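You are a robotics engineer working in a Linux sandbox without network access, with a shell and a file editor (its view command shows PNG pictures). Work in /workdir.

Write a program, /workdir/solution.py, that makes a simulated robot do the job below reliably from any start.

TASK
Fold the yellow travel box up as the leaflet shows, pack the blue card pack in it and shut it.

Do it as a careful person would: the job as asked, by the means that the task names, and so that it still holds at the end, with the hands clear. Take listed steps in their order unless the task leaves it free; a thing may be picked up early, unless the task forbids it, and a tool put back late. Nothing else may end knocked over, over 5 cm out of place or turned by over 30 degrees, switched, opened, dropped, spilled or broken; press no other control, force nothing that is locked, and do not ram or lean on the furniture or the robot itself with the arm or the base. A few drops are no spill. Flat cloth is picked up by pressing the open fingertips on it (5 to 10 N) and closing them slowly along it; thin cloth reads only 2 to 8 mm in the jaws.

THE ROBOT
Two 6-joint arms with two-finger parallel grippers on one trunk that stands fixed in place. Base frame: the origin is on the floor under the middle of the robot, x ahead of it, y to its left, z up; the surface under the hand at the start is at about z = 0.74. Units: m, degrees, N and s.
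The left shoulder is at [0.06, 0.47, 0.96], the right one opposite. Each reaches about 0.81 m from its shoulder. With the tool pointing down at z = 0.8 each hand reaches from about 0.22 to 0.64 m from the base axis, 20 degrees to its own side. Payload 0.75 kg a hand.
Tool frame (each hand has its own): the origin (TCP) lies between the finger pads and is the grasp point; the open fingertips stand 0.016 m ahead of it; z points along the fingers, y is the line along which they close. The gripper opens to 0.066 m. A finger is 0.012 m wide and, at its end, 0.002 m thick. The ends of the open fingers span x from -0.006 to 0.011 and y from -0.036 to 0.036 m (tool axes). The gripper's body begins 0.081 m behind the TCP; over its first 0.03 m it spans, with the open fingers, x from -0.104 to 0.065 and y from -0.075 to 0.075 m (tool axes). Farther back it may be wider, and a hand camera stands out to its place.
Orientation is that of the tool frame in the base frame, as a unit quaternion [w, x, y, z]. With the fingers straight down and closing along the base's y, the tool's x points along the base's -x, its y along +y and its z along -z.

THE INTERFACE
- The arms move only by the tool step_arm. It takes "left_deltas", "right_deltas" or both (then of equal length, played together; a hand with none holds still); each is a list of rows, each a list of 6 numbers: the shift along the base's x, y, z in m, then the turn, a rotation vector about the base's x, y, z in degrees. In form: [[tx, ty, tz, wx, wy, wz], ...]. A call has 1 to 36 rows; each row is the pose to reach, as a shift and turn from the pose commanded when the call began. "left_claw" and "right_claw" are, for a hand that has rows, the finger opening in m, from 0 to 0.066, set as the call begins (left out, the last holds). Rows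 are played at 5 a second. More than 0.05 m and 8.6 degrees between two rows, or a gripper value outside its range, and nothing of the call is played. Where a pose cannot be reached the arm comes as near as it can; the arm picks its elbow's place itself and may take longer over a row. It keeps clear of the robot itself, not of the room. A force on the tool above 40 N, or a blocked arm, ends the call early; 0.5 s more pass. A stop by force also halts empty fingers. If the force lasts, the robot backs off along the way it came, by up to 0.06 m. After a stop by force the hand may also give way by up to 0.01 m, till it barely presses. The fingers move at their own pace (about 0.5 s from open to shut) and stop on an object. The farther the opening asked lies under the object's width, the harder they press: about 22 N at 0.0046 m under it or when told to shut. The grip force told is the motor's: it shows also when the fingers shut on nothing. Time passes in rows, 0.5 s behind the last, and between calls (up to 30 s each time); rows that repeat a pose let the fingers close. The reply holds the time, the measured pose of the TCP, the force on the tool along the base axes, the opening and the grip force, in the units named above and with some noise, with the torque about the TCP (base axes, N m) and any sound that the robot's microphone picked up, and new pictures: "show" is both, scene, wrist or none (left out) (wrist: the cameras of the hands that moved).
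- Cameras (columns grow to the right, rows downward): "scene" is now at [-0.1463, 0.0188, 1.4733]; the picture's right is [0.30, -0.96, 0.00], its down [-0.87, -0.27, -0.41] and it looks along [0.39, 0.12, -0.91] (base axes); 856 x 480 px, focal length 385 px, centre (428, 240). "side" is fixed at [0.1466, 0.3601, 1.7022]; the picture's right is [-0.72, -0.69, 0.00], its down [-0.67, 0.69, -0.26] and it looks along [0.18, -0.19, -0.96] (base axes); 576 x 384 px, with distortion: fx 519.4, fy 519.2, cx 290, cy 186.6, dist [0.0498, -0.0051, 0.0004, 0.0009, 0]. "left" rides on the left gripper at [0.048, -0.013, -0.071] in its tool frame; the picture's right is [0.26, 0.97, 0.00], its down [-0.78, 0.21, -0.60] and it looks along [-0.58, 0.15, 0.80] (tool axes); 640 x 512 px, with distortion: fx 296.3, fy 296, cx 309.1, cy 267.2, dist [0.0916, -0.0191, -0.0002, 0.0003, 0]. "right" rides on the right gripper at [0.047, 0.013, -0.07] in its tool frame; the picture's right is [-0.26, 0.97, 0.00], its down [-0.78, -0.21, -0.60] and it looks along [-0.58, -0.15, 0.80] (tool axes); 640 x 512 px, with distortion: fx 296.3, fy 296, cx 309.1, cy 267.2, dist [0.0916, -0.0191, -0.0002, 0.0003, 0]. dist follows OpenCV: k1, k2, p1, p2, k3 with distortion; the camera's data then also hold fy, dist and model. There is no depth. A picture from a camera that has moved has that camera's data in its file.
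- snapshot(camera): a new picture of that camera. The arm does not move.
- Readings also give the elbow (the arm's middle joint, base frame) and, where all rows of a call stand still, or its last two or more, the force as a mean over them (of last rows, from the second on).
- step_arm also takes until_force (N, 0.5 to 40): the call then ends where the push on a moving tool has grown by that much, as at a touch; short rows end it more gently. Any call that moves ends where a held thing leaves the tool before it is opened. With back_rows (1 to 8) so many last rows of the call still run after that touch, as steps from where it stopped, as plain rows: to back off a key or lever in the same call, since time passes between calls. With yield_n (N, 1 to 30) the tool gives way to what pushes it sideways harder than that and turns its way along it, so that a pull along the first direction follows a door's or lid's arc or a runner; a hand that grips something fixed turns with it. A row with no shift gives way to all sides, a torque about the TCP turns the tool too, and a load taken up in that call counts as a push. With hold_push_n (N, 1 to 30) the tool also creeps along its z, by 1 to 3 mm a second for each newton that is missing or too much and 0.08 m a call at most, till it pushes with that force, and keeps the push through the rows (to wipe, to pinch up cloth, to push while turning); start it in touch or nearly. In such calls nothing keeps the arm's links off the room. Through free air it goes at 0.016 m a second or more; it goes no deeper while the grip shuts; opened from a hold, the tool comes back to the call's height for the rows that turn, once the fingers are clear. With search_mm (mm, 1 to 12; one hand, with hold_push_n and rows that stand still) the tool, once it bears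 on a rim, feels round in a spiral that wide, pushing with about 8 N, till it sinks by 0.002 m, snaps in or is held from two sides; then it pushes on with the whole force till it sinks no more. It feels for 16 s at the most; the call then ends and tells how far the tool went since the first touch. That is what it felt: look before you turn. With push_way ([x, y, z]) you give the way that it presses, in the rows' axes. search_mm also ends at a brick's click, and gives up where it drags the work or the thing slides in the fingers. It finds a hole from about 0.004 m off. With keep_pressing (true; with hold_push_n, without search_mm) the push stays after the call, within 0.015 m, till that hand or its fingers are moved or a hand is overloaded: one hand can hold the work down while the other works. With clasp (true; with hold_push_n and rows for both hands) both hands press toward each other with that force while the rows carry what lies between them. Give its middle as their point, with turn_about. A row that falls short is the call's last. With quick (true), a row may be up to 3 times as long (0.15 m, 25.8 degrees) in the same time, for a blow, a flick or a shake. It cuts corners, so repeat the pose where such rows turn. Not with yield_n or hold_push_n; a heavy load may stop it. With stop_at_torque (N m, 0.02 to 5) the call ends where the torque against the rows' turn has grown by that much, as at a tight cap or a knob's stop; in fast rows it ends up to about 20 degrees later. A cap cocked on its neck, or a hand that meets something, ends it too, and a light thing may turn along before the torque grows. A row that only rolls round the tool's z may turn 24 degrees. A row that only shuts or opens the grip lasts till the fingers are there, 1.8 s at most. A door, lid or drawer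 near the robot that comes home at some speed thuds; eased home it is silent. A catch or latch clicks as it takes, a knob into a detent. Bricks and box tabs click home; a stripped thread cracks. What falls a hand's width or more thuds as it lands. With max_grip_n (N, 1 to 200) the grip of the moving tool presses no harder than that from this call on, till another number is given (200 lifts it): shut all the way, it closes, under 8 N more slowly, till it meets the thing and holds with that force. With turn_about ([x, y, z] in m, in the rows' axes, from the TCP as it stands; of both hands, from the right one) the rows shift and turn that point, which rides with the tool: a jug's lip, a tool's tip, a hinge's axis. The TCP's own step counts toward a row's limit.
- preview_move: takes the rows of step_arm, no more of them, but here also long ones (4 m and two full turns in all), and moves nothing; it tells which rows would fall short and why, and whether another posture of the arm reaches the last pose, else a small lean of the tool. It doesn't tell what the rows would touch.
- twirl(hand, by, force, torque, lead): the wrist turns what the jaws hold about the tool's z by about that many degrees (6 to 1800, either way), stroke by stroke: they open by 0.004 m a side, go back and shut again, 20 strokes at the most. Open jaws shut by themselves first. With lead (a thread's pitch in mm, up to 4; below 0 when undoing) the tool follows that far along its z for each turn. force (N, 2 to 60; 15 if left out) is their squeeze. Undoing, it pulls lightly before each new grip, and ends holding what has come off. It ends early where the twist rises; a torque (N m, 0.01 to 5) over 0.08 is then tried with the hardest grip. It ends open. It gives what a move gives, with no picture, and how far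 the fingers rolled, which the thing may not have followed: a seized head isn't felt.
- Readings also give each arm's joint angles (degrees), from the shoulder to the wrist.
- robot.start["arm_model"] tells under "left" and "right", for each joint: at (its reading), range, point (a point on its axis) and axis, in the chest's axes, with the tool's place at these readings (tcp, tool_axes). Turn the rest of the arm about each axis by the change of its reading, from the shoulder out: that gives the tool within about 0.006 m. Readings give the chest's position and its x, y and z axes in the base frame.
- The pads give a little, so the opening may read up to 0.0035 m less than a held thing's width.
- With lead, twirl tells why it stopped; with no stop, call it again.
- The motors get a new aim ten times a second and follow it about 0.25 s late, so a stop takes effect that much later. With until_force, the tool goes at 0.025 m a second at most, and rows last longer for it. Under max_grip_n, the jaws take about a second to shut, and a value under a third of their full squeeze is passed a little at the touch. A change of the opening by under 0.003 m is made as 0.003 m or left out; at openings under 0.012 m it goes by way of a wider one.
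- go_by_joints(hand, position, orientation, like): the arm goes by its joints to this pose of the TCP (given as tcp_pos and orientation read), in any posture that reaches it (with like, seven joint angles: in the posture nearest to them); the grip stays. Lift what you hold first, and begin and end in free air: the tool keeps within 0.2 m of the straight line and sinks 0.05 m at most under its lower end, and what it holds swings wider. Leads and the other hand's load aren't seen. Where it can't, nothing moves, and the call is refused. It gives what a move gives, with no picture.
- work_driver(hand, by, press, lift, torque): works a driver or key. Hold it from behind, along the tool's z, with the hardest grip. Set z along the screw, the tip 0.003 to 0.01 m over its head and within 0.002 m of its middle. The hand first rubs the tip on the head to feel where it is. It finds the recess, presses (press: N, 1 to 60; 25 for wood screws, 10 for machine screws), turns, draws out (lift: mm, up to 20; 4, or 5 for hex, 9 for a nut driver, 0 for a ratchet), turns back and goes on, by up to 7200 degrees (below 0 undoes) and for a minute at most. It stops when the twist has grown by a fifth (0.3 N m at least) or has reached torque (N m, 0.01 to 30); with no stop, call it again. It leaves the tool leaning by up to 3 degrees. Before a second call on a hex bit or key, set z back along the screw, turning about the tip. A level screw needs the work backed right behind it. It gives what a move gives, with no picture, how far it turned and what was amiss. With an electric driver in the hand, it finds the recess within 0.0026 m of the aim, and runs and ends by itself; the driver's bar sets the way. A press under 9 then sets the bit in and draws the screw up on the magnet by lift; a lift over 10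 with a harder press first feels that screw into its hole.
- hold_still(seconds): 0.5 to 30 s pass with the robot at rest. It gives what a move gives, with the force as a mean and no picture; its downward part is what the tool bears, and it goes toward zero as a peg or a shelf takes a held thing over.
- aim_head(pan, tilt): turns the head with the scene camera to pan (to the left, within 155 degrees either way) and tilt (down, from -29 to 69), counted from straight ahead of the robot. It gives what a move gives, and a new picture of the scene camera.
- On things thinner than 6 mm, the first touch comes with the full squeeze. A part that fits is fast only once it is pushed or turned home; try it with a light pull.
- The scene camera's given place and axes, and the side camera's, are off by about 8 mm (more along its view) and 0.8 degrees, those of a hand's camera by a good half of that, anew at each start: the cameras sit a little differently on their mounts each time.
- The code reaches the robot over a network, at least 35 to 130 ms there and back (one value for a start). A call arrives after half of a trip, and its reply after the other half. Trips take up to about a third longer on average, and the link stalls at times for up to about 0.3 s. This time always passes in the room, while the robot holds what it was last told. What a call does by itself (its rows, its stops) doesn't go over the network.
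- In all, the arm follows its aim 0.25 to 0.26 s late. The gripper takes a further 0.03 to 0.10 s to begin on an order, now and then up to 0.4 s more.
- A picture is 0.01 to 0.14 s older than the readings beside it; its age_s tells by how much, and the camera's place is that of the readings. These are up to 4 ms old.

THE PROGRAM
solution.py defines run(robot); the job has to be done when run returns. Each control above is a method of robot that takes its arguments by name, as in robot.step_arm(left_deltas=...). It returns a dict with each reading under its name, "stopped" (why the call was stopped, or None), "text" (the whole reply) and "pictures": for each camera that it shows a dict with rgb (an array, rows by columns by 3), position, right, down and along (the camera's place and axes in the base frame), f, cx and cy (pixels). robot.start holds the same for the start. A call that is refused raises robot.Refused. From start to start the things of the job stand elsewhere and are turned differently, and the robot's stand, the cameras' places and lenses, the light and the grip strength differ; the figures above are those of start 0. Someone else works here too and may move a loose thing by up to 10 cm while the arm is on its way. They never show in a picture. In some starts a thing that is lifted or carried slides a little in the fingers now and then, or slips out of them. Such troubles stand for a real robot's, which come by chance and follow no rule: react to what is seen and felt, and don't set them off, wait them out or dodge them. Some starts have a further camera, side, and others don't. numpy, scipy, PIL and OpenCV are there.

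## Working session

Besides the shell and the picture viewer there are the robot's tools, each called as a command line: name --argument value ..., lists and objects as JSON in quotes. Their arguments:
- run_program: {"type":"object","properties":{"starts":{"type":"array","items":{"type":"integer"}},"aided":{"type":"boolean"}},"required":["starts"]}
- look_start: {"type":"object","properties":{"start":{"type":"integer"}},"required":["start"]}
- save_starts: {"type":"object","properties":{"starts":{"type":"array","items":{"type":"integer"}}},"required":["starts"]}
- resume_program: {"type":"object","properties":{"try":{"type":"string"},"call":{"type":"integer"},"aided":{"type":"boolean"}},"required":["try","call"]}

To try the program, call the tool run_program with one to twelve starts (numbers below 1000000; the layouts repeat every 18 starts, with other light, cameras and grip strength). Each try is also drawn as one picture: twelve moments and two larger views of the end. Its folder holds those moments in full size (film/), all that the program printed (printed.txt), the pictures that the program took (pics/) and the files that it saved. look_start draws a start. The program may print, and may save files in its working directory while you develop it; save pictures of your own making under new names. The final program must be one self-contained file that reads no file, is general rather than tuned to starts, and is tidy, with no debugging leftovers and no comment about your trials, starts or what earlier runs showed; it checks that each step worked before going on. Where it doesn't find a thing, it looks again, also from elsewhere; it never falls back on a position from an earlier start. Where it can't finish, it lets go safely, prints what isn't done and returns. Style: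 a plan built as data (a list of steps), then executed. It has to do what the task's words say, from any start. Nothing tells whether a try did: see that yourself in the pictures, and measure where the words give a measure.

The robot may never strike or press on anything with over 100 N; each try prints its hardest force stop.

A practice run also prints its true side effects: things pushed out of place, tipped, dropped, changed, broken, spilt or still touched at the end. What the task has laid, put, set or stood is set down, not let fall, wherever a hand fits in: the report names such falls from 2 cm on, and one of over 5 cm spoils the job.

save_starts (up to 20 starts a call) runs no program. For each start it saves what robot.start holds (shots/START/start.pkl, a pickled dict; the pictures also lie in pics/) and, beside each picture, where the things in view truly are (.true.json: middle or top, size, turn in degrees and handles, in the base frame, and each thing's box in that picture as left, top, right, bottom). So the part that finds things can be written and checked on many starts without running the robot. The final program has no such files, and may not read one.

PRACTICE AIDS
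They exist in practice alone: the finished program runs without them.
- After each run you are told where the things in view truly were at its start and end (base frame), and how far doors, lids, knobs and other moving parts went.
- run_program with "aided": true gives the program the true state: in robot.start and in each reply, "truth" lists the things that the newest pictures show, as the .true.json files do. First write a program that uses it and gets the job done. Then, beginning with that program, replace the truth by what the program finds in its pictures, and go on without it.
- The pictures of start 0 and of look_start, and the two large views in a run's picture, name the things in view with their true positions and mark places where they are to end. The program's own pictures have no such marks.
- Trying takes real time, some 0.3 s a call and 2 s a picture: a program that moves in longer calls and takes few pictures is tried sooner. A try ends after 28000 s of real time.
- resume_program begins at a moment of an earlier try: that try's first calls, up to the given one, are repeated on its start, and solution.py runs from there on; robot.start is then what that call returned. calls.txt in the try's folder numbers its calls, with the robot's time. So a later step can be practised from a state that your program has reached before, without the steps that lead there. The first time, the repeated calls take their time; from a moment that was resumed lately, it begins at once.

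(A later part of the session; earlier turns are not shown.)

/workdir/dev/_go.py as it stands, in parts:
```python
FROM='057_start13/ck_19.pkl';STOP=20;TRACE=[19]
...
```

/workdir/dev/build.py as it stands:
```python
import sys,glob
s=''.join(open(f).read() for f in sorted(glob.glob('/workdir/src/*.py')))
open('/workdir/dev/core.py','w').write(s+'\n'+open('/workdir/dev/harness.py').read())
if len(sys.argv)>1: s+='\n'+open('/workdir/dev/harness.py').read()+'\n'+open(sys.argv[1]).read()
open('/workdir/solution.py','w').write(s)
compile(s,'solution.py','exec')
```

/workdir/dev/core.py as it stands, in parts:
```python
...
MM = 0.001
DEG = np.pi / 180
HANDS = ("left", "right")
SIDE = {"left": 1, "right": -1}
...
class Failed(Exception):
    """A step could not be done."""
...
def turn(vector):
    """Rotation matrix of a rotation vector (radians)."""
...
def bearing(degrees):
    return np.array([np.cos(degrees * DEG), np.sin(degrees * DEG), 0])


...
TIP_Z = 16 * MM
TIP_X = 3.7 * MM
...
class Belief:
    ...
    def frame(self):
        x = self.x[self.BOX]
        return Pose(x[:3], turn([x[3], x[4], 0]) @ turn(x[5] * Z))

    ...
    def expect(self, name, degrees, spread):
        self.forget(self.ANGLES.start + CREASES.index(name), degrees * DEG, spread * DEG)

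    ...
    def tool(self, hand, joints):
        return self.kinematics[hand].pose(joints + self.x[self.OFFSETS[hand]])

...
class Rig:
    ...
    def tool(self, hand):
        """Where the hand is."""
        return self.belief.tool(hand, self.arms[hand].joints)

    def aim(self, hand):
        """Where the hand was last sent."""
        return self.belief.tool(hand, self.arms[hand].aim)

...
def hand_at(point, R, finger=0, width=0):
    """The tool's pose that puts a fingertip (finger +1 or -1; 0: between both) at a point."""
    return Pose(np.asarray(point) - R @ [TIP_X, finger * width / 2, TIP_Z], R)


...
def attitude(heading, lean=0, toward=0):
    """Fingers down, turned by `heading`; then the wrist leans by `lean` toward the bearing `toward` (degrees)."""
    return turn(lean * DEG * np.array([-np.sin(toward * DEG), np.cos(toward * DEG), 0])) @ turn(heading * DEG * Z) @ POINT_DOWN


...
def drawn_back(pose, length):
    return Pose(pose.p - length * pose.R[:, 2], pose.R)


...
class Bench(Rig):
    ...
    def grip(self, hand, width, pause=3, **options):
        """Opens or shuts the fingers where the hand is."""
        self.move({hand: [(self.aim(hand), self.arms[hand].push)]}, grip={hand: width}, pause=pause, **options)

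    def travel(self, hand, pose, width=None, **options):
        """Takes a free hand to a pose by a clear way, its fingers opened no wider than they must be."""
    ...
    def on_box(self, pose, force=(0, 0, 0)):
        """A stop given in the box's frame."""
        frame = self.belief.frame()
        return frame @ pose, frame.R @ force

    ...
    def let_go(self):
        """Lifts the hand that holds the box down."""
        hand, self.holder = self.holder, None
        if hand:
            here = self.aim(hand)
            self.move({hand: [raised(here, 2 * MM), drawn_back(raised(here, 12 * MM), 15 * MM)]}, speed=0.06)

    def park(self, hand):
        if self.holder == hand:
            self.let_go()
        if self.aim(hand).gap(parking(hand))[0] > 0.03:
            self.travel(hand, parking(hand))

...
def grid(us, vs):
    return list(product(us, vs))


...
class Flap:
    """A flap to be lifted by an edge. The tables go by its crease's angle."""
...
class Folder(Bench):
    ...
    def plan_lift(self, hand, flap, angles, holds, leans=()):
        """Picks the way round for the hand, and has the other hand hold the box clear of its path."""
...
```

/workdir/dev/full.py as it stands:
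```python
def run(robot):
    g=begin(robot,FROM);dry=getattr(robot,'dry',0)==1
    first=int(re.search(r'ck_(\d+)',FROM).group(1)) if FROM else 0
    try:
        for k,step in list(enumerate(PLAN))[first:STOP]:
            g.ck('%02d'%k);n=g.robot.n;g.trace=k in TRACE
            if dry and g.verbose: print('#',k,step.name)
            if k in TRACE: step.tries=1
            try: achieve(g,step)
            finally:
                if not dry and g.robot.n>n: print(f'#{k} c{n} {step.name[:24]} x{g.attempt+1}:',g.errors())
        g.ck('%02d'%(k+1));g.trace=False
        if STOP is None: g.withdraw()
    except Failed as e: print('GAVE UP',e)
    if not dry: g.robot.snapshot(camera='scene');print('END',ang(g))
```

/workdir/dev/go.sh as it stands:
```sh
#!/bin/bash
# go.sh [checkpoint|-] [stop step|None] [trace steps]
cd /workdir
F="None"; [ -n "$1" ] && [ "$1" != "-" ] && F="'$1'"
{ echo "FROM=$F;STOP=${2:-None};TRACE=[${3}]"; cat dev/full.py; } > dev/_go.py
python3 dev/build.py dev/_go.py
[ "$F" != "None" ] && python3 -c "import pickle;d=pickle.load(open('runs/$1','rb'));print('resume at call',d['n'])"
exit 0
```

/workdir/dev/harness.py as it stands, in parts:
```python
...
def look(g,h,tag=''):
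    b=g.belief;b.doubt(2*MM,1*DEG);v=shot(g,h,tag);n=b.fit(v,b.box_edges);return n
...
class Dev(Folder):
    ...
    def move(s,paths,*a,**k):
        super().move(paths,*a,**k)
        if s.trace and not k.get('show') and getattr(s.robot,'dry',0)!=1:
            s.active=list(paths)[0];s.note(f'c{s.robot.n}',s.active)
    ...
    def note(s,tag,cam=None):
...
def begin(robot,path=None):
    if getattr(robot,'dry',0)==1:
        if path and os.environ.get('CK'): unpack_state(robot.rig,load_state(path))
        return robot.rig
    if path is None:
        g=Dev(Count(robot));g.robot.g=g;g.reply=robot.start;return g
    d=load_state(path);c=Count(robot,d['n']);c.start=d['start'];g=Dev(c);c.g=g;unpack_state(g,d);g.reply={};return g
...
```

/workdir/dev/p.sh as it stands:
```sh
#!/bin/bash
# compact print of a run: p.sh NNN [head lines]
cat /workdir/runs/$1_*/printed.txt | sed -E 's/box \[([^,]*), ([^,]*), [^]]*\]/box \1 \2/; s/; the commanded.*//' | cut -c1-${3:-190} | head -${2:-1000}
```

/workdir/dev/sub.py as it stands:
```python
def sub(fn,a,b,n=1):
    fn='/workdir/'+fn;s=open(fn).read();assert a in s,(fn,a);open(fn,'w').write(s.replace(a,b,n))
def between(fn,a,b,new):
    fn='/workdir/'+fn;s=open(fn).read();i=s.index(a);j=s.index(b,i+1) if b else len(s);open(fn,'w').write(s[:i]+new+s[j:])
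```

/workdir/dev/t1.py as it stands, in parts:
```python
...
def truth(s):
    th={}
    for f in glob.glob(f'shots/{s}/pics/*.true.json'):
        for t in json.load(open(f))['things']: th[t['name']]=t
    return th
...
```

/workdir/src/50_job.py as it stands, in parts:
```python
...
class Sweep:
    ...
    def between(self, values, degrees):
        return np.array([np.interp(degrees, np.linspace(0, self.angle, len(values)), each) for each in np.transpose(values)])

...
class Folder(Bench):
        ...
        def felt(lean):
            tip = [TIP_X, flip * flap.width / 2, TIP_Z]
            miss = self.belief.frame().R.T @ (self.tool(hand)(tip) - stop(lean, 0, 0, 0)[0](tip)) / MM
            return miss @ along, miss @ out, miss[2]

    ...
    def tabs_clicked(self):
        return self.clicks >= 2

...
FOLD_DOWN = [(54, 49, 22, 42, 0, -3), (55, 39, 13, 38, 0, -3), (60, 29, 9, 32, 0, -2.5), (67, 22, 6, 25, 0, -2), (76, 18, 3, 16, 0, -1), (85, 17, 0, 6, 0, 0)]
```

View /workdir/runs/059_start13/sheet.png

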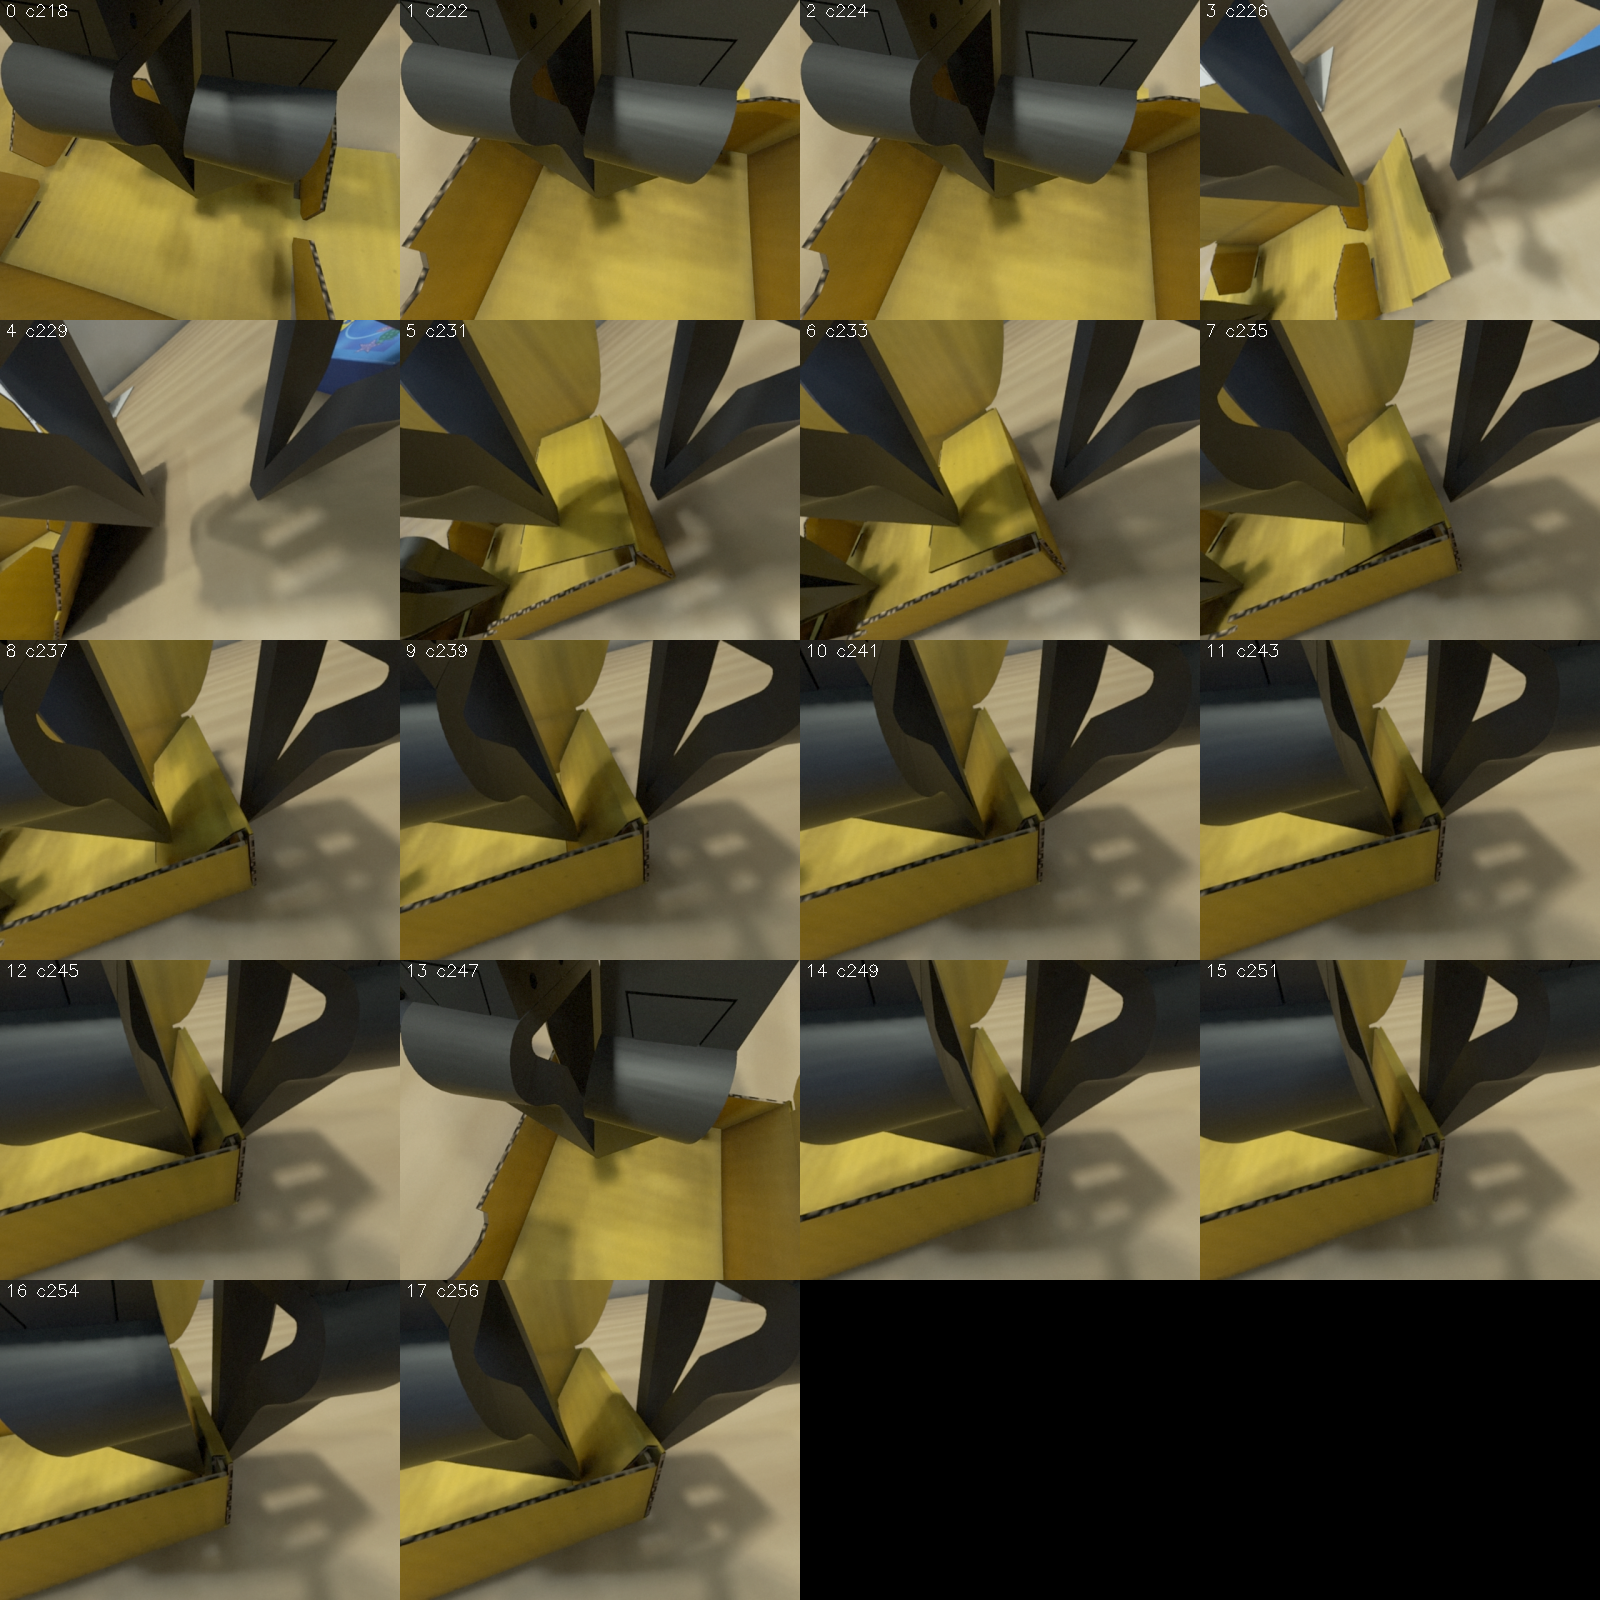

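```bash
cd /workdir && for r in 049 050 051 052; do echo "== $r"; dev/p.sh $r 1000 400 | grep -E "shut|grip|push|press|SOUND|opened|done|click" | sed -E 's/\| bel.*//; s/ (lw|rw|lid|tf)=[-0-9]*//g; s/box [0-9.]* [0-9.]* //' | cut -c1-170 | head -22; done
```

```text
== 049
[7] shut: tip [-39.4 -83.9  21.8] f [1. 2. 0.] w 14 -7 t0 back=88 front=87 lbe=86 lfe=91 rbe=89 rfe=89 ri=62 ro=89 rt=100 
[8] push 10: tip [-38.1 -85.   21.6] f [ 2.  3. 13.] w 14 -7 t0 back=88 front=87 lbe=86 lfe=91 rbe=89 rfe=89 ri=65 ro=89 rt=98 
[9] push 22: tip [-37.8 -86.3  22.1] f [ 3.  3. 26.] w 10 -7 t0 back=88 front=87 lbe=86 lfe=91 lo=1 rbe=89 rfe=89 ri=85 ro=89 rt=84 
  SOUND 253 heard: click, click
[10] push 32: tip [-37.5 -88.2  20. ] f [ 3.  5. 29.] w 6 -7 t4 back=87 front=87 lbe=85 lfe=91 rbe=90 rfe=90 ri=90 ro=90 rt=91 
[11] opened: tip [ -36.9 -101.6   19.9] f [ 1.  0. -2.] w 30 -7 t0 back=87 front=87 lbe=85 lfe=91 rbe=90 rfe=90 ri=89 ro=89 rt=91 
[12] done: tip [ -54.2 -108.5   90.7] f [ 1.  2. -1.] w 30 -7 t0 back=87 front=87 lbe=85 lfe=91 rfe=90 ri=89 ro=89 rt=91 
== 050
[8] shut: tip [-37.9  84.3  16.8] f [-2.  2.  2.] w 16 -8 t0 back=90 front=88 lbe=90 lfe=90 li=58 lo=90 lt=102 rbe=90 rfe=90 ri=89 ro=89 rt=91 
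[9] grip 8: tip [-37.6  84.8  16.8] f [-1.  1.  3.] w 16 -8 t0 back=90 front=88 lbe=90 lfe=89 li=63 lo=89 lt=100 rbe=90 rfe=90 ri=89 ro=89 rt=91 
[10] push 10: tip [-38.1  84.6  16.3] f [ 4. -4.  8.] w 16 -8 t0 back=90 front=88 lbe=90 lfe=89 li=63 lo=89 lt=100 rbe=90 rfe=90 ri=89 ro=89 rt=91 
[11] grip 200: tip [-35.6  84.5  18.5] f [ 2. -1. -2.] w 5 -8 t0 back=90 front=88 lbe=90 lfe=90 li=108 lo=90 lt=72 rbe=90 rfe=90 ri=89 ro=89 rt=91 
[12] push 15: tip [-38.3  85.8  16.6] f [ 5. -4. 14.] w 5 -8 t1 back=90 front=88 lbe=90 lfe=90 li=107 lo=90 lt=73 rbe=90 rfe=90 ri=89 ro=89 rt=91 
[13] grip 200: tip [-37.6  85.8  18.4] f [ 0.  1. -1.] w 5 -8 t0 back=90 front=88 lbe=90 lfe=90 li=108 lo=90 lt=72 rbe=90 rfe=90 ri=89 ro=89 rt=90 
[14] push 22: tip [-38.2  86.1  16.3] f [ 6. -5. 22.] w 5 -7 t1 back=90 front=88 lbe=90 lfe=90 li=106 lo=90 lt=74 rbe=90 rfe=90 ri=89 ro=89 rt=90 
[15] grip 200: tip [-37.3  86.2  18.3] f [-1.  1. -2.] w 5 -8 t0 back=90 front=88 lbe=90 lfe=90 li=107 lo=90 lt=74 rbe=90 rfe=90 ri=89 ro=89 rt=90 
[16] push 28: tip [-37.8  86.9  15.8] f [ 4. -4. 26.] w 5 -7 t1 back=90 front=88 lbe=90 lfe=90 li=104 lo=90 lt=76 rbe=90 rfe=90 ri=89 ro=89 rt=90 
[17] grip 200: tip [-35.6  86.5  17.6] f [ 0. -1. -1.] w 5 -7 t1 back=90 front=88 lbe=90 lfe=90 li=103 lo=90 lt=77 rbe=90 rfe=90 ri=89 ro=89 rt=90 
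[18] push 32: tip [-38.6  87.3  15.2] f [ 5. -4. 28.] w 5 -7 t1 back=90 front=88 lbe=90 lfe=90 li=99 lo=90 lt=81 rbe=90 rfe=90 ri=89 ro=89 rt=90 
[19] opened: tip [-36.6  87.1  17.7] f [ 0. -0. -1.] w 30 -8 t0 back=90 front=88 lbe=90 lfe=90 li=97 lo=89 lt=82 rbe=90 rfe=90 ri=89 ro=89 rt=90 
[20] done: tip [-53.6  87.9  90.9] f [ 3. -3. -1.] w 30 -8 t0 back=90 front=88 lbe=90 lfe=90 li=97 lo=89 lt=82 rbe=90 rfe=90 ri=89 ro=89 rt=90 
== 051
  SOUND 346 heard: click, click
[1] press 4: tip [-5.9 89.4 48.3] f [-1. -1.  7.] w 0 -8 t0 back=90 front=89 lbe=90 lfe=90 li=90 lo=90 lt=89 rfe=90 ri=89 ro=89 rt=90 
[2] press 8: tip [-6.  89.3 48.1] f [-1.  0. 11.] w 0 -8 t0 back=90 front=89 lbe=90 lfe=90 li=90 lo=89 lt=89 rfe=90 ri=89 ro=89 rt=90 
[3] press 12: tip [-6.  89.4 48.1] f [ 1. -1. 11.] w 0 -8 t0 back=90 front=89 lbe=90 lfe=90 li=90 lo=89 lt=89 rfe=90 ri=89 ro=89 rt=90 
[4] press 16: tip [-6.1 90.5 47.5] f [ 2. -2. 15.] w 0 -8 t1 back=90 front=89 lbe=90 lfe=90 li=90 lo=90 lt=91 rfe=90 ri=89 ro=89 rt=90 
[5] press 20: tip [-6.3 91.  47.3] f [ 1.  0. 23.] w 0 -8 t2 back=90 front=89 lbe=90 lfe=90 li=87 lo=90 lt=93 rfe=90 ri=89 ro=89 rt=90 
[6] press 25: tip [-6.  92.9 46.8] f [ 2. -1. 29.] w 0 -8 t5 back=90 front=89 lbe=90 lfe=90 li=85 lo=90 lt=96 rfe=90 ri=89 ro=89 rt=90 
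[7] press 30: tip [-6.  94.5 46. ] f [ 3. -2. 36.] w 0 -8 t7 back=90 front=89 lbe=90 lfe=90 li=83 lo=89 lt=98 rfe=90 ri=89 ro=89 rt=90 
CK left_done call 361
== 052
[0] gripped: tip [ -42.2 -296.6    4.3] f [ 1. -0.  3.] w 53 box 0.401 -0.009 4 t0 back=90 front=89 lfe=90 li=90 lo=89 lt=89 ro=89 rt=90 
```

```bash
cd /workdir && ls runs/059_start13/views | tr '\n' ' ' && cat > /tmp/t.py <<'EOF'
def run(robot):
    g=begin(robot,'059_start13/views/244_right.pkl');hand=g.active='right';side=-1
    def stop(v, w, lean, width, *push):
        R = turn(-12 * DEG * Y) @ attitude(0, lean, 90 * side)
        return g.on_box(hand_at(np.array([-32, v * side, w]) * MM, R, -side, width * MM), (0, push[0] * side, push[1]))
    g.grip(hand,0,7,max_grip_n=8);g.let_go();g.note('light',hand)
    g.grip(hand,0,4,max_grip_n=200);g.note('full',hand);print(g.reply['right_gripper_force'])
    g.grip(hand,0,4,max_grip_n=8);g.note('8',hand);print(g.reply['right_gripper_force'])
    for w,f in((17,8),(16,14),(14,18),(12,20)):
        g.move({hand:[stop(85,w,0,6,0,-f)]},speed=.02,pause=2);g.note(f'push {f}',hand)
        if g.clicks>=2: break
    g.move({hand:[stop(85,14,0,6,0,-2)]},speed=.02)
    g.move({hand:[g.aim(hand)]},grip={hand:.03},pause=3,max_grip_n=200);g.note('open',hand)
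EOF
python3 dev/build.py /tmp/t.py
```

```text
219_left.pkl 221_left.pkl 223_left.pkl 225_left.pkl 227_right.pkl 228_right.pkl 230_right.pkl 232_right.pkl 234_right.pkl 236_right.pkl 238_right.pkl 240_right.pkl 242_right.pkl 244_right.pkl 246_right.pkl 248_left.pkl 250_right.pkl 252_right.pkl 255_right.pkl 257_right.pkl 258_right.pkl 259_scene.pkl 
```

resume_program --try "059_start13" --call 244 --aided true

```text
start 13: the program ran to its end; ended at 717 s after 14 calls; force stops 0; side effects: none; picture: runs/060_start13/film.png
truly, at the start (base frame, m): yellow travel box middle [0.368, 0.112, 0.741], turned -109.0 degrees; blue card pack middle [0.396, -0.156, 0.752], turned -81.0 degrees; yellow travel box inside top [0.371, 0.111, 0.742], turned -109.0 degrees; yellow travel box left outer wall middle [0.405, 0.22, 0.741], turned to -0.0 degrees (shut 90.0, open 0.0); yellow travel box left front ear middle [0.331, 0.244, 0.741], turned to -0.0 degrees (shut 90.0, open 0.0); yellow travel box left wall top middle [0.414, 0.245, 0.741], turned to 0.0 degrees (shut 90.0, open 0.0); yellow travel box left inner wall middle [0.422, 0.269, 0.741], turned to 0.0 degrees (shut 90.0, open 0.0); yellow travel box front wall middle [0.293, 0.138, 0.741], turned to 0.0 degrees (shut 90.0, open 0.0); yellow travel box left back ear middle [0.478, 0.193, 0.741], turned to 0.0 degrees (shut 90.0, open 0.0); yellow travel box back wall middle [0.443, 0.086, 0.741], turned to -0.0 degrees (shut 90.0, open 0.0); yellow travel box left lid wing middle [0.552, 0.154, 0.741], turned to 0.0 degrees (shut 90.0, open 0.0); yellow travel box right front ear middle [0.257, 0.032, 0.741], turned to -0.0 degrees (shut 90.0, open 0.0); yellow travel box right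 outer wall middle [0.33, 0.004, 0.741], turned to 0.0 degrees (shut 90.0, open 0.0); yellow travel box right inner wall middle [0.313, -0.044, 0.741], turned to 0.0 degrees (shut 90.0, open 0.0); yellow travel box lid middle [0.517, 0.06, 0.741], turned to -0.0 degrees (shut 90.0, open 0.0); yellow travel box right wall top middle [0.321, -0.02, 0.741], turned to 0.0 degrees (shut 90.0, open 0.0)
truly, at the end (base frame, m): yellow travel box middle [0.415, 0.04, 0.741], turned -92.0 degrees; blue card pack middle [0.428, -0.286, 0.752], turned -81.0 degrees; yellow travel box inside top [0.419, 0.039, 0.742], turned -92.0 degrees; yellow travel box right front ear middle [0.379, -0.048, 0.764], turned to 89.5 degrees (shut 90.0, open 0.0); yellow travel box right inner wall middle [0.412, -0.047, 0.765], turned to 92.2 degrees (shut 90.0, open 0.0); yellow travel box right outer wall middle [0.412, -0.051, 0.765], turned to 89.4 degrees (shut 90.0, open 0.0); yellow travel box right wall top middle [0.412, -0.049, 0.788], turned to 88.3 degrees (shut 90.0, open 0.0); yellow travel box left front ear middle [0.385, 0.129, 0.764], turned to 90.6 degrees (shut 90.0, open 0.0); yellow travel box front wall middle [0.358, 0.041, 0.764], turned to 86.6 degrees (shut 90.0, open 0.0); yellow travel box right back ear middle [0.445, -0.05, 0.764], turned to 89.5 degrees (shut 90.0, open 0.0); yellow travel box left back ear middle [0.451, 0.125, 0.764], turned to 94.7 degrees (shut 90.0, open 0.0); yellow travel box left outer wall middle [0.419, 0.154, 0.741], turned to -0.0 degrees (shut 90.0, open 0.0); yellow travel box back wall middle [0.472, 0.038, 0.765], turned to 86.8 degrees (shut 90.0, open 0.0); yellow travel box left wall top middle [0.42, 0.18, 0.741], turned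 to 0.6 degrees (shut 90.0, open 0.0); yellow travel box left lid wing middle [0.477, 0.137, 0.846], turned to 14.2 degrees (shut 90.0, open 0.0); yellow travel box lid middle [0.478, 0.038, 0.843], turned to -1.6 degrees (shut 90.0, open 0.0)
truly, parts that move: yellow travel box left outer wall turns from 90 (shut) to 0 (open) degrees: -0 at the start, -0 to 0.3 on the way, -0 at the end; yellow travel box left front ear turns from 90 (shut) to 0 (open) degrees: -0 at the start, -0 to 90.8 on the way, 90.6 at the end; yellow travel box left wall top turns from 90 (shut) to 0 (open) degrees: 0 at the start, 0 to 0.6 on the way, 0.6 at the end; yellow travel box left inner wall turns from 90 (shut) to 0 (open) degrees: 0 at the start, 0 to 0.6 on the way, 0.6 at the end; yellow travel box front wall turns from 90 (shut) to 0 (open) degrees: 0 at the start, 0 to 86.6 on the way, 86.6 at the end; yellow travel box left back ear turns from 90 (shut) to 0 (open) degrees: 0 at the start, 0 to 94.9 on the way, 94.7 at the end; yellow travel box back wall turns from 90 (shut) to 0 (open) degrees: -0 at the start, -0 to 87.4 on the way, 86.8 at the end; yellow travel box left lid wing turns from 90 (shut) to 0 (open) degrees: 0 at the start, 0 to 14.2 on the way, 14.2 at the end
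[0] light r: tip [-39. -84.  17.] f [-2. -4.  2.] w14 box 414 36 -2 t0 back=87 front=85 lbe=95 lfe=91 lt=1 lw=14 lid=-2 rbe=89 rfe=89 ri=67 ro=89 rt=96
[1] full r: tip [-38. -85.  18.] f [-3. -2.  2.] w6 box 415 40 -2 t0 rbe=90 rfe=90 ri=113 ro=90 rt=67
22.2
[2] 8 r: tip [-38. -85.  18.] f [-1. -2.  4.] w6 box 415 40 -2 t0 rt=68
8.3
[3] push 8 r: tip [-38. -85.  17.] f [2. 3. 8.] w6 box 415 40 -2 t1 ri=100 rt=80
   c254 heard click, click
[4] push 14 r: tip [-38. -85.  16.] f [ 3.  5. 12.] w6 box 415 39 -2 t1 front=86 ri=92 rt=88
[5] open r: tip [-37. -85.  17.] f [-0. -0. -1.] w30 box 415 40 -2 t0 front=87 ro=89
```

```bash
cd /workdir && cat > /tmp/ed.py <<'EOF'
import sys;sys.path.insert(0,'/workdir/dev')
from sub import *
J='src/50_job.py'
between(J,'''        self.move({hand: [stop(*FOLD_DOWN[-1][:4], 0, -12)]}''','''        self.move({hand: [drawn_back(self.aim(hand), 0.075)]}, show="wrist")
        for name in ("top"''','''        for squeeze in (200, 8):
            self.grip(hand, 0, 4, max_grip_n=squeeze)
        for height, push in ((17, 8), (16, 14), (14, 18), (12, 20)):
            if not self.tabs_clicked():
                self.move({hand: [stop(85, height, 0, 6, 0, -push)]}, speed=0.02, pause=2)
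        self.move({hand: [(self.tool(hand), -2 * Z)]}, speed=0.02)
        self.move({hand: [self.aim(hand)]}, grip={hand: 0.03}, pause=3, max_grip_n=200)
''')
between(J,'''        self.move({hand: [stop(5, start, 6, 8)]})''','''        self.belief.expect(flap.crease, 4, 4)''','''        lean = flap.lean[0]
        for rise in (4, 6, 8):
            self.move({hand: [stop(5, start, 6, 8)]})
            self.move({hand: [stop(5, start, 5, 0, 0, 4), stop(5, start, 0, 0, 6.5, 4)]}, speed=0.02)
            way, away, table = felt(5)
            self.move({hand: [stop(5, way, away, table, 4, 1), stop(5, way, away, table + rise, 4, -0.5)]}, speed=0.008)
            self.move({hand: [stop(5, way, away + 1, table + rise - 1), stop(5, way, away + 7, table + rise)]}, speed=0.012)
            self.move({hand: [stop(10, start, away + 5, table, 0, 4), stop(10, start, away, table, 6, 4)]}, speed=0.02)
            self.move({hand: [stop(12, start * 0.8, away, table, 5, 3, 4), stop(lean, 0, away - 4, table, 5, 2, 4)]}, speed=0.015, spin=15)
            if felt(lean)[1] < away - 2.2:
                break
            self.move({hand: [stop(lean, 0, away + 3, table + 1), stop(lean, 0, away + 8, table + 8)]}, speed=0.03)
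        else:
            raise Failed("the fingertip did not get under the card")
''')
EOF
python3 /tmp/ed.py; dev/go.sh 057_start8/ck_04.pkl 6 4,5
```

```text
resume at call 30
```

resume_program --try "057_start8" --call 30 --aided true

```text
start 8: the program ran to its end; ended at 145 s after 51 calls; force stops 0; side effects: travel box lid is still touched; picture: runs/061_start8/film.png
truly, at the start (base frame, m): yellow travel box middle [0.328, 0.211, 0.741], turned -54.0 degrees; blue card pack middle [0.323, -0.13, 0.752], turned -105.0 degrees; yellow travel box inside top [0.331, 0.213, 0.742], turned -54.0 degrees; yellow travel box right front ear middle [0.332, 0.074, 0.741], turned to -0.0 degrees (shut 90.0, open 0.0); yellow travel box right wall top middle [0.411, 0.098, 0.741], turned to 0.0 degrees (shut 90.0, open 0.0); yellow travel box right inner wall middle [0.426, 0.078, 0.741], turned to 0.0 degrees (shut 90.0, open 0.0); yellow travel box right outer wall middle [0.396, 0.119, 0.741], turned to 0.0 degrees (shut 90.0, open 0.0); yellow travel box front wall middle [0.264, 0.164, 0.741], turned to 0.0 degrees (shut 90.0, open 0.0); yellow travel box left back ear middle [0.324, 0.348, 0.741], turned to 0.0 degrees (shut 90.0, open 0.0); yellow travel box left outer wall middle [0.26, 0.303, 0.741], turned to -0.0 degrees (shut 90.0, open 0.0); yellow travel box left wall top middle [0.245, 0.324, 0.741], turned to 0.0 degrees (shut 90.0, open 0.0); yellow travel box left inner wall middle [0.23, 0.345, 0.741], turned to 0.0 degrees (shut 90.0, open 0.0); yellow travel box back wall middle [0.392, 0.258, 0.741], turned to -0.0 degrees (shut 90.0, open 0.0); yellow travel box left lid wing middle [0.399, 0.386, 0.741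], turned to 0.0 degrees (shut 90.0, open 0.0); yellow travel box right back ear middle [0.458, 0.167, 0.741], turned to 0.0 degrees (shut 90.0, open 0.0); yellow travel box left front ear middle [0.199, 0.256, 0.741], turned to -0.0 degrees (shut 90.0, open 0.0)
truly, at the end (base frame, m): yellow travel box middle [0.338, 0.07, 0.741], turned -87.0 degrees; blue card pack middle [0.423, -0.286, 0.752], turned -105.0 degrees; yellow travel box inside top [0.342, 0.07, 0.742], turned -87.0 degrees; yellow travel box left lid wing middle [0.493, 0.177, 0.741], turned to 0.2 degrees (shut 90.0, open 0.0); yellow travel box right lid wing middle [0.503, -0.022, 0.741], turned to 0.4 degrees (shut 90.0, open 0.0); yellow travel box lid middle [0.495, 0.078, 0.741], turned to 0.1 degrees (shut 90.0, open 0.0); yellow travel box right back ear middle [0.421, -0.039, 0.741], turned to 0.2 degrees (shut 90.0, open 0.0); yellow travel box left back ear middle [0.41, 0.186, 0.741], turned to 0.3 degrees (shut 90.0, open 0.0); yellow travel box back wall middle [0.417, 0.074, 0.741], turned to -0.1 degrees (shut 90.0, open 0.0); yellow travel box tuck flap middle [0.571, 0.081, 0.741], turned to 0.2 degrees (shut 90.0, open 0.0); yellow travel box right outer wall middle [0.344, -0.045, 0.741], turned to 0.0 degrees (shut 90.0, open 0.0); yellow travel box left outer wall middle [0.332, 0.184, 0.741], turned to 0.1 degrees (shut 90.0, open 0.0); yellow travel box left wall top middle [0.331, 0.21, 0.741], turned to 0.6 degrees (shut 90.0, open 0.0); yellow travel box right wall top middle [0.345, -0.071, 0.741], turned to -0.0 degrees (shut 90.0, open 0.0); yellow travel box left inner wall middle [0.329, 0.235, 0.741], turned to -0.0 degrees (shut 90.0, open 0.0); yellow travel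 box right inner wall middle [0.346, -0.096, 0.741], turned to 0.0 degrees (shut 90.0, open 0.0)
truly, parts that move: yellow travel box right front ear turns from 90 (shut) to 0 (open) degrees: -0 at the start, -0 to -0 on the way, -0 at the end; yellow travel box right wall top turns from 90 (shut) to 0 (open) degrees: 0 at the start, -0.2 to 0 on the way, -0 at the end; yellow travel box right inner wall turns from 90 (shut) to 0 (open) degrees: 0 at the start, 0 to 0.2 on the way, 0 at the end; yellow travel box right outer wall turns from 90 (shut) to 0 (open) degrees: 0 at the start, -0.1 to 0 on the way, 0 at the end; yellow travel box front wall turns from 90 (shut) to 0 (open) degrees: 0 at the start, 0 to 0.2 on the way, 0.2 at the end; yellow travel box left back ear turns from 90 (shut) to 0 (open) degrees: 0 at the start, 0 to 0.3 on the way, 0.3 at the end; yellow travel box left outer wall turns from 90 (shut) to 0 (open) degrees: -0 at the start, -0 to 0.1 on the way, 0.1 at the end; yellow travel box left wall top turns from 90 (shut) to 0 (open) degrees: 0 at the start, 0 to 0.6 on the way, 0.6 at the end
[0] c31 r: tip [   2. -128.   73.] f [ 3.  2. -2.] w0 box 335 69 5 t0 lt=1
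[1] c34 r: tip [152. -55.   2.] f [-6. -5. 10.] w0 box 337 70 5 t0 
[2] c36 r: tip [151. -56.   2.] f [ 4.  5. 14.] w0 box 336 69 5 t0 
[3] c39 l: tip [185. 126.   7.] f [-1.  1.  1.] w66 box 336 69 5 t0 
[4] c41 l: tip [186. 119.  -1.] f [-6. 10.  6.] w66 box 336 69 4 t0 
[5] c43 l: tip [187. 118.   4.] f [ 0.  3. -3.] w66 box 336 69 4 t0 lw=8
[6] c45 l: tip [186. 125.   4.] f [ 5. -4. -2.] w66 box 336 69 4 t0 lw=0
[7] c47 l: tip [186. 118.  -1.] f [-7. 10.  7.] w66 box 336 69 4 t0 
[8] c49 l: tip [162. 117.  -0.] f [4. 9. 5.] w66 box 337 69 4 t0 
[9] c51 l: tip [166. 127.   8.] f [ 4. -3. -2.] w66 box 337 69 4 t0 
[10] c53 l: tip [186. 126.   7.] f [-5.  3.  1.] w66 box 337 69 4 t0 
[11] c55 l: tip [186. 117.  -1.] f [-4.  8.  6.] w66 box 337 69 4 t0 
[12] c57 l: tip [184. 108.   9.] f [-1. -0. -1.] w66 box 337 69 4 t0 
[13] c59 l: tip [187. 123.   6.] f [ 5. -3. -2.] w66 box 337 69 4 t0 
[14] c61 l: tip [185. 116.  -1.] f [-7. 13.  8.] w66 box 337 69 3 t0 
[15] c63 l: tip [163. 116.  -0.] f [4. 8. 4.] w66 box 337 69 3 t0 
[16] c65 l: tip [165. 125.   7.] f [ 4. -2. -3.] w66 box 337 69 3 t0 
[17] c67 l: tip [185. 127.   7.] f [-5.  2.  1.] w66 box 337 69 3 t0 
[18] c69 l: tip [185. 116.  -1.] f [-4.  7.  4.] w66 box 337 69 3 t0 
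[19] c71 l: tip [182. 104.  10.] f [-0.  1. -2.] w66 box 337 69 3 t0 
[20] c73 l: tip [185. 122.   8.] f [ 5. -4. -2.] w66 box 337 69 3 t0 
[21] c75 l: tip [186. 115.  -1.] f [-6. 14.  9.] w66 box 338 70 3 t0 
[22] c77 l: tip [162. 115.  -0.] f [4. 7. 3.] w66 box 338 70 3 t0 
[23] c79 l: tip [165. 123.   8.] f [ 4. -1. -2.] w66 box 338 70 3 t0 
Trying to tip a wing up as a handle: the fingertip did not get under the card.
#4 c30 tip a wing up as a handl x1: box 338 70 3
GAVE UP the robot could not tip a wing up as a handle
END box [0.338, 0.07, 0.741] 3 t0 lt=1
```

```bash
cd /workdir && cat > dev/s1.py <<'EOF'
def trial(g,hand,flap,flip,l0=2,down=6,push=6,rise=2.5,keep=5,slide=True,look=True):
    out = bearing(flap.out);along = np.cross(Z, out) * np.sign(flap.slide);start = -abs(flap.slide);lean=flap.lean[0]
    def stop(lean, way, away, height, push=0, down=0, drag=0):
        pose = flap.stop(0, flip, lean, (way * along + away * out + (height - 1) * Z) * MM, 0)[0]
        return g.on_box(pose, drag * along - push * out - down * Z)
    def felt(lean):
        tip = [TIP_X, flip * flap.width / 2, TIP_Z]
        miss = g.belief.frame().R.T @ (g.tool(hand)(tip) - stop(lean, 0, 0, 0)[0](tip)) / MM
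        return np.array([miss @ along, miss @ out, miss[2]])
    log=[]
    def T(tag,l):
        g.robot.snapshot(camera=hand);t=g.robot.truth.get(flap.crease);log.append('%s %s %s'%(tag,t['now'] if t else '?',(felt(l)-ref).round(1)[1:]))
    ref=np.zeros(3)
    g.travel(hand, stop(l0, start, 10, 25)[0], flap.width, show="wrist");g.look(hand);log.append('rest %s'%g.robot.truth[flap.crease]['now'])
    g.move({hand: [stop(l0, start, 6, 8)]})
    g.move({hand: [stop(l0, start, 5, 0, 0, down), stop(l0, start, 0, 0, push, down)]}, speed=0.02)
    way, away, table = ref = felt(l0)
    g.move({hand: [stop(l0, way, away, table, keep, 1), stop(l0, way, away, table + rise, keep, -0.5)]}, speed=0.008);T('up',l0)
    g.move({hand: [stop(lean, way, away, table + rise, keep, -1)]}, speed=0.015,spin=15);T('lean',lean)
    g.move({hand: [stop(lean, way+3, away, table + rise, keep, -1,2),stop(lean, 0, away-3, table + rise-1, keep, -1,2)]}, speed=0.015,spin=15);T('slid',lean)
    g.move({hand: [stop(lean, 0, away + 3, table + 2), stop(lean, 0, away + 10, table + 8)]}, speed=0.03)
    print(hand,l0,down,push,rise,keep,'|',' | '.join(log))
def run(robot):
    g=begin(robot,FROM)
    for hand in HANDS:
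        s=SIDE[hand];flap=Flap(hand+" wing", (165, 120.5*s), 90*s, 90, 22*s, 0.08, lean={0: 35}, back={0: 5, 15: 8}, squeeze={10: 3, 30: 1.5})
        flip=g.plan_lift(hand, flap, np.linspace(0, 30, 4), grid((135,155,175),s*np.array((20,0,-25,-50))), leans=[5])
        for kw in VAR: trial(g,hand,flap,flip,**kw)
        g.let_go();g.park(hand)
EOF
(echo "FROM='057_start8/ck_04.pkl';VAR=[{},dict(l0=5,down=4),dict(l0=-2,down=6),{}]"; cat dev/s1.py) > /tmp/t.py; python3 dev/build.py /tmp/t.py
```

```text
(no output)
```

resume_program --try "057_start8" --call 30 --aided true

```text
start 8: the program crashed; ended at 158 s after 46 calls; force stops 0; side effects: none; picture: runs/062_start8/film.png
truly, at the start (base frame, m): yellow travel box middle [0.328, 0.211, 0.741], turned -54.0 degrees; blue card pack middle [0.323, -0.13, 0.752], turned -105.0 degrees; yellow travel box inside top [0.331, 0.213, 0.742], turned -54.0 degrees; yellow travel box right front ear middle [0.332, 0.074, 0.741], turned to -0.0 degrees (shut 90.0, open 0.0); yellow travel box right wall top middle [0.411, 0.098, 0.741], turned to 0.0 degrees (shut 90.0, open 0.0); yellow travel box right inner wall middle [0.426, 0.078, 0.741], turned to 0.0 degrees (shut 90.0, open 0.0); yellow travel box right outer wall middle [0.396, 0.119, 0.741], turned to 0.0 degrees (shut 90.0, open 0.0); yellow travel box front wall middle [0.264, 0.164, 0.741], turned to 0.0 degrees (shut 90.0, open 0.0); yellow travel box left back ear middle [0.324, 0.348, 0.741], turned to 0.0 degrees (shut 90.0, open 0.0); yellow travel box left outer wall middle [0.26, 0.303, 0.741], turned to -0.0 degrees (shut 90.0, open 0.0); yellow travel box left wall top middle [0.245, 0.324, 0.741], turned to 0.0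 degrees (shut 90.0, open 0.0); yellow travel box left inner wall middle [0.23, 0.345, 0.741], turned to 0.0 degrees (shut 90.0, open 0.0); yellow travel box back wall middle [0.392, 0.258, 0.741], turned to -0.0 degrees (shut 90.0, open 0.0); yellow travel box left lid wing middle [0.399, 0.386, 0.741], turned to 0.0 degrees (shut 90.0, open 0.0); yellow travel box right back ear middle [0.458, 0.167, 0.741], turned to 0.0 degrees (shut 90.0, open 0.0); yellow travel box left front ear middle [0.199, 0.256, 0.741], turned to -0.0 degrees (shut 90.0, open 0.0)
truly, at the end (base frame, m): yellow travel box middle [0.338, 0.071, 0.741], turned -87.0 degrees; blue card pack middle [0.423, -0.286, 0.752], turned -105.0 degrees; yellow travel box inside top [0.342, 0.071, 0.742], turned -87.0 degrees; yellow travel box right lid wing middle [0.504, -0.02, 0.741], turned to 0.4 degrees (shut 90.0, open 0.0); yellow travel box lid middle [0.496, 0.08, 0.741], turned to 0.1 degrees (shut 90.0, open 0.0); yellow travel box right back ear middle [0.422, -0.037, 0.741], turned to 0.2 degrees (shut 90.0, open 0.0); yellow travel box back wall middle [0.417, 0.075, 0.741], turned to -0.1 degrees (shut 90.0, open 0.0); yellow travel box tuck flap middle [0.571, 0.084, 0.741], turned to 0.2 degrees (shut 90.0, open 0.0); yellow travel box right outer wall middle [0.344, -0.044, 0.741], turned to 0.0 degrees (shut 90.0, open 0.0); yellow travel box left lid wing middle [0.493, 0.179, 0.743], turned to 8.1 degrees (shut 90.0, open 0.0); yellow travel box right wall top middle [0.346, -0.069, 0.741], turned to -0.0 degrees (shut 90.0, open 0.0); yellow travel box right inner wall middle [0.347, -0.095, 0.741], turned to 0.0 degrees (shut 90.0, open 0.0); yellow travel box left back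 ear middle [0.409, 0.187, 0.741], turned to 0.3 degrees (shut 90.0, open 0.0); yellow travel box left outer wall middle [0.331, 0.185, 0.741], turned to 0.1 degrees (shut 90.0, open 0.0); yellow travel box right front ear middle [0.266, -0.046, 0.741], turned to 0.0 degrees (shut 90.0, open 0.0); yellow travel box front wall middle [0.259, 0.066, 0.741], turned to 0.2 degrees (shut 90.0, open 0.0)
truly, parts that move: yellow travel box right front ear turns from 90 (shut) to 0 (open) degrees: -0 at the start, -0 to -0 on the way, 0 at the end; yellow travel box right wall top turns from 90 (shut) to 0 (open) degrees: 0 at the start, 0 to 0 on the way, -0 at the end; yellow travel box right inner wall turns from 90 (shut) to 0 (open) degrees: 0 at the start, 0 to 0 on the way, 0 at the end; yellow travel box right outer wall turns from 90 (shut) to 0 (open) degrees: 0 at the start, 0 to 0 on the way, 0 at the end; yellow travel box front wall turns from 90 (shut) to 0 (open) degrees: 0 at the start, 0 to 0.2 on the way, 0.2 at the end; yellow travel box left back ear turns from 90 (shut) to 0 (open) degrees: 0 at the start, 0 to 0.3 on the way, 0.3 at the end; yellow travel box left outer wall turns from 90 (shut) to 0 (open) degrees: -0 at the start, -0 to 0.1 on the way, 0.1 at the end; yellow travel box left wall top turns from 90 (shut) to 0 (open) degrees: 0 at the start, 0 to 0.6 on the way, 0.6 at the end
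left 2 6 6 2.5 5 | rest 0.1 | up 3.4 [-0.5  2.2] | lean 0.6 [-10.1   7.5] | slid 0.6 [-19.8   5.7]
left 5 4 6 2.5 5 | rest 0.2 | up 4.8 [-0.6  3. ] | lean 0.6 [-5.1  6.2] | slid 0.6 [-20.1   4.7]
left -2 6 6 2.5 5 | rest 0.0 | up 0.2 [-16.7   6.3] | lean 0.2 [-15.4   8. ] | slid 0.2 [-19.2   5.3]
left 2 6 6 2.5 5 | rest 0.2 | up 7.3 [-1.5  4.2] | lean 14.1 [-4.2  5.7] | slid 23.0 [-13.8   3.2]
Traceback (most recent call last):
  File "solution.py", line 2128, in run
    flip=g.plan_lift(hand, flap, np.linspace(0, 30, 4), grid((135,155,175),s*np.array((20,0,-25,-50))), leans=[5])
  File "solution.py", line 1455, in plan_lift
    flip, poses = self.choose(hand, ways, flap.width, Room(self.surroundings(), self.box(but=moved_by(flap.crease))))
                  ~~~~~~~~~~~^^^^^^^^^^^^^^^^^^^^^^^^^^^^^^^^^^^^^^^^^^^^^^^^^^^^^^^^^^^^^^^^^^^^^^^^^^^^^^^^^^^^^^^^
  File "solution.py", line 2037, in choose
    r=super().choose(hand,*a,**k)
  File "solution.py", line 1027, in choose
    raise Failed(f"the {hand} hand has no room to work")
<run_path>.Failed: the right hand has no room to work
```

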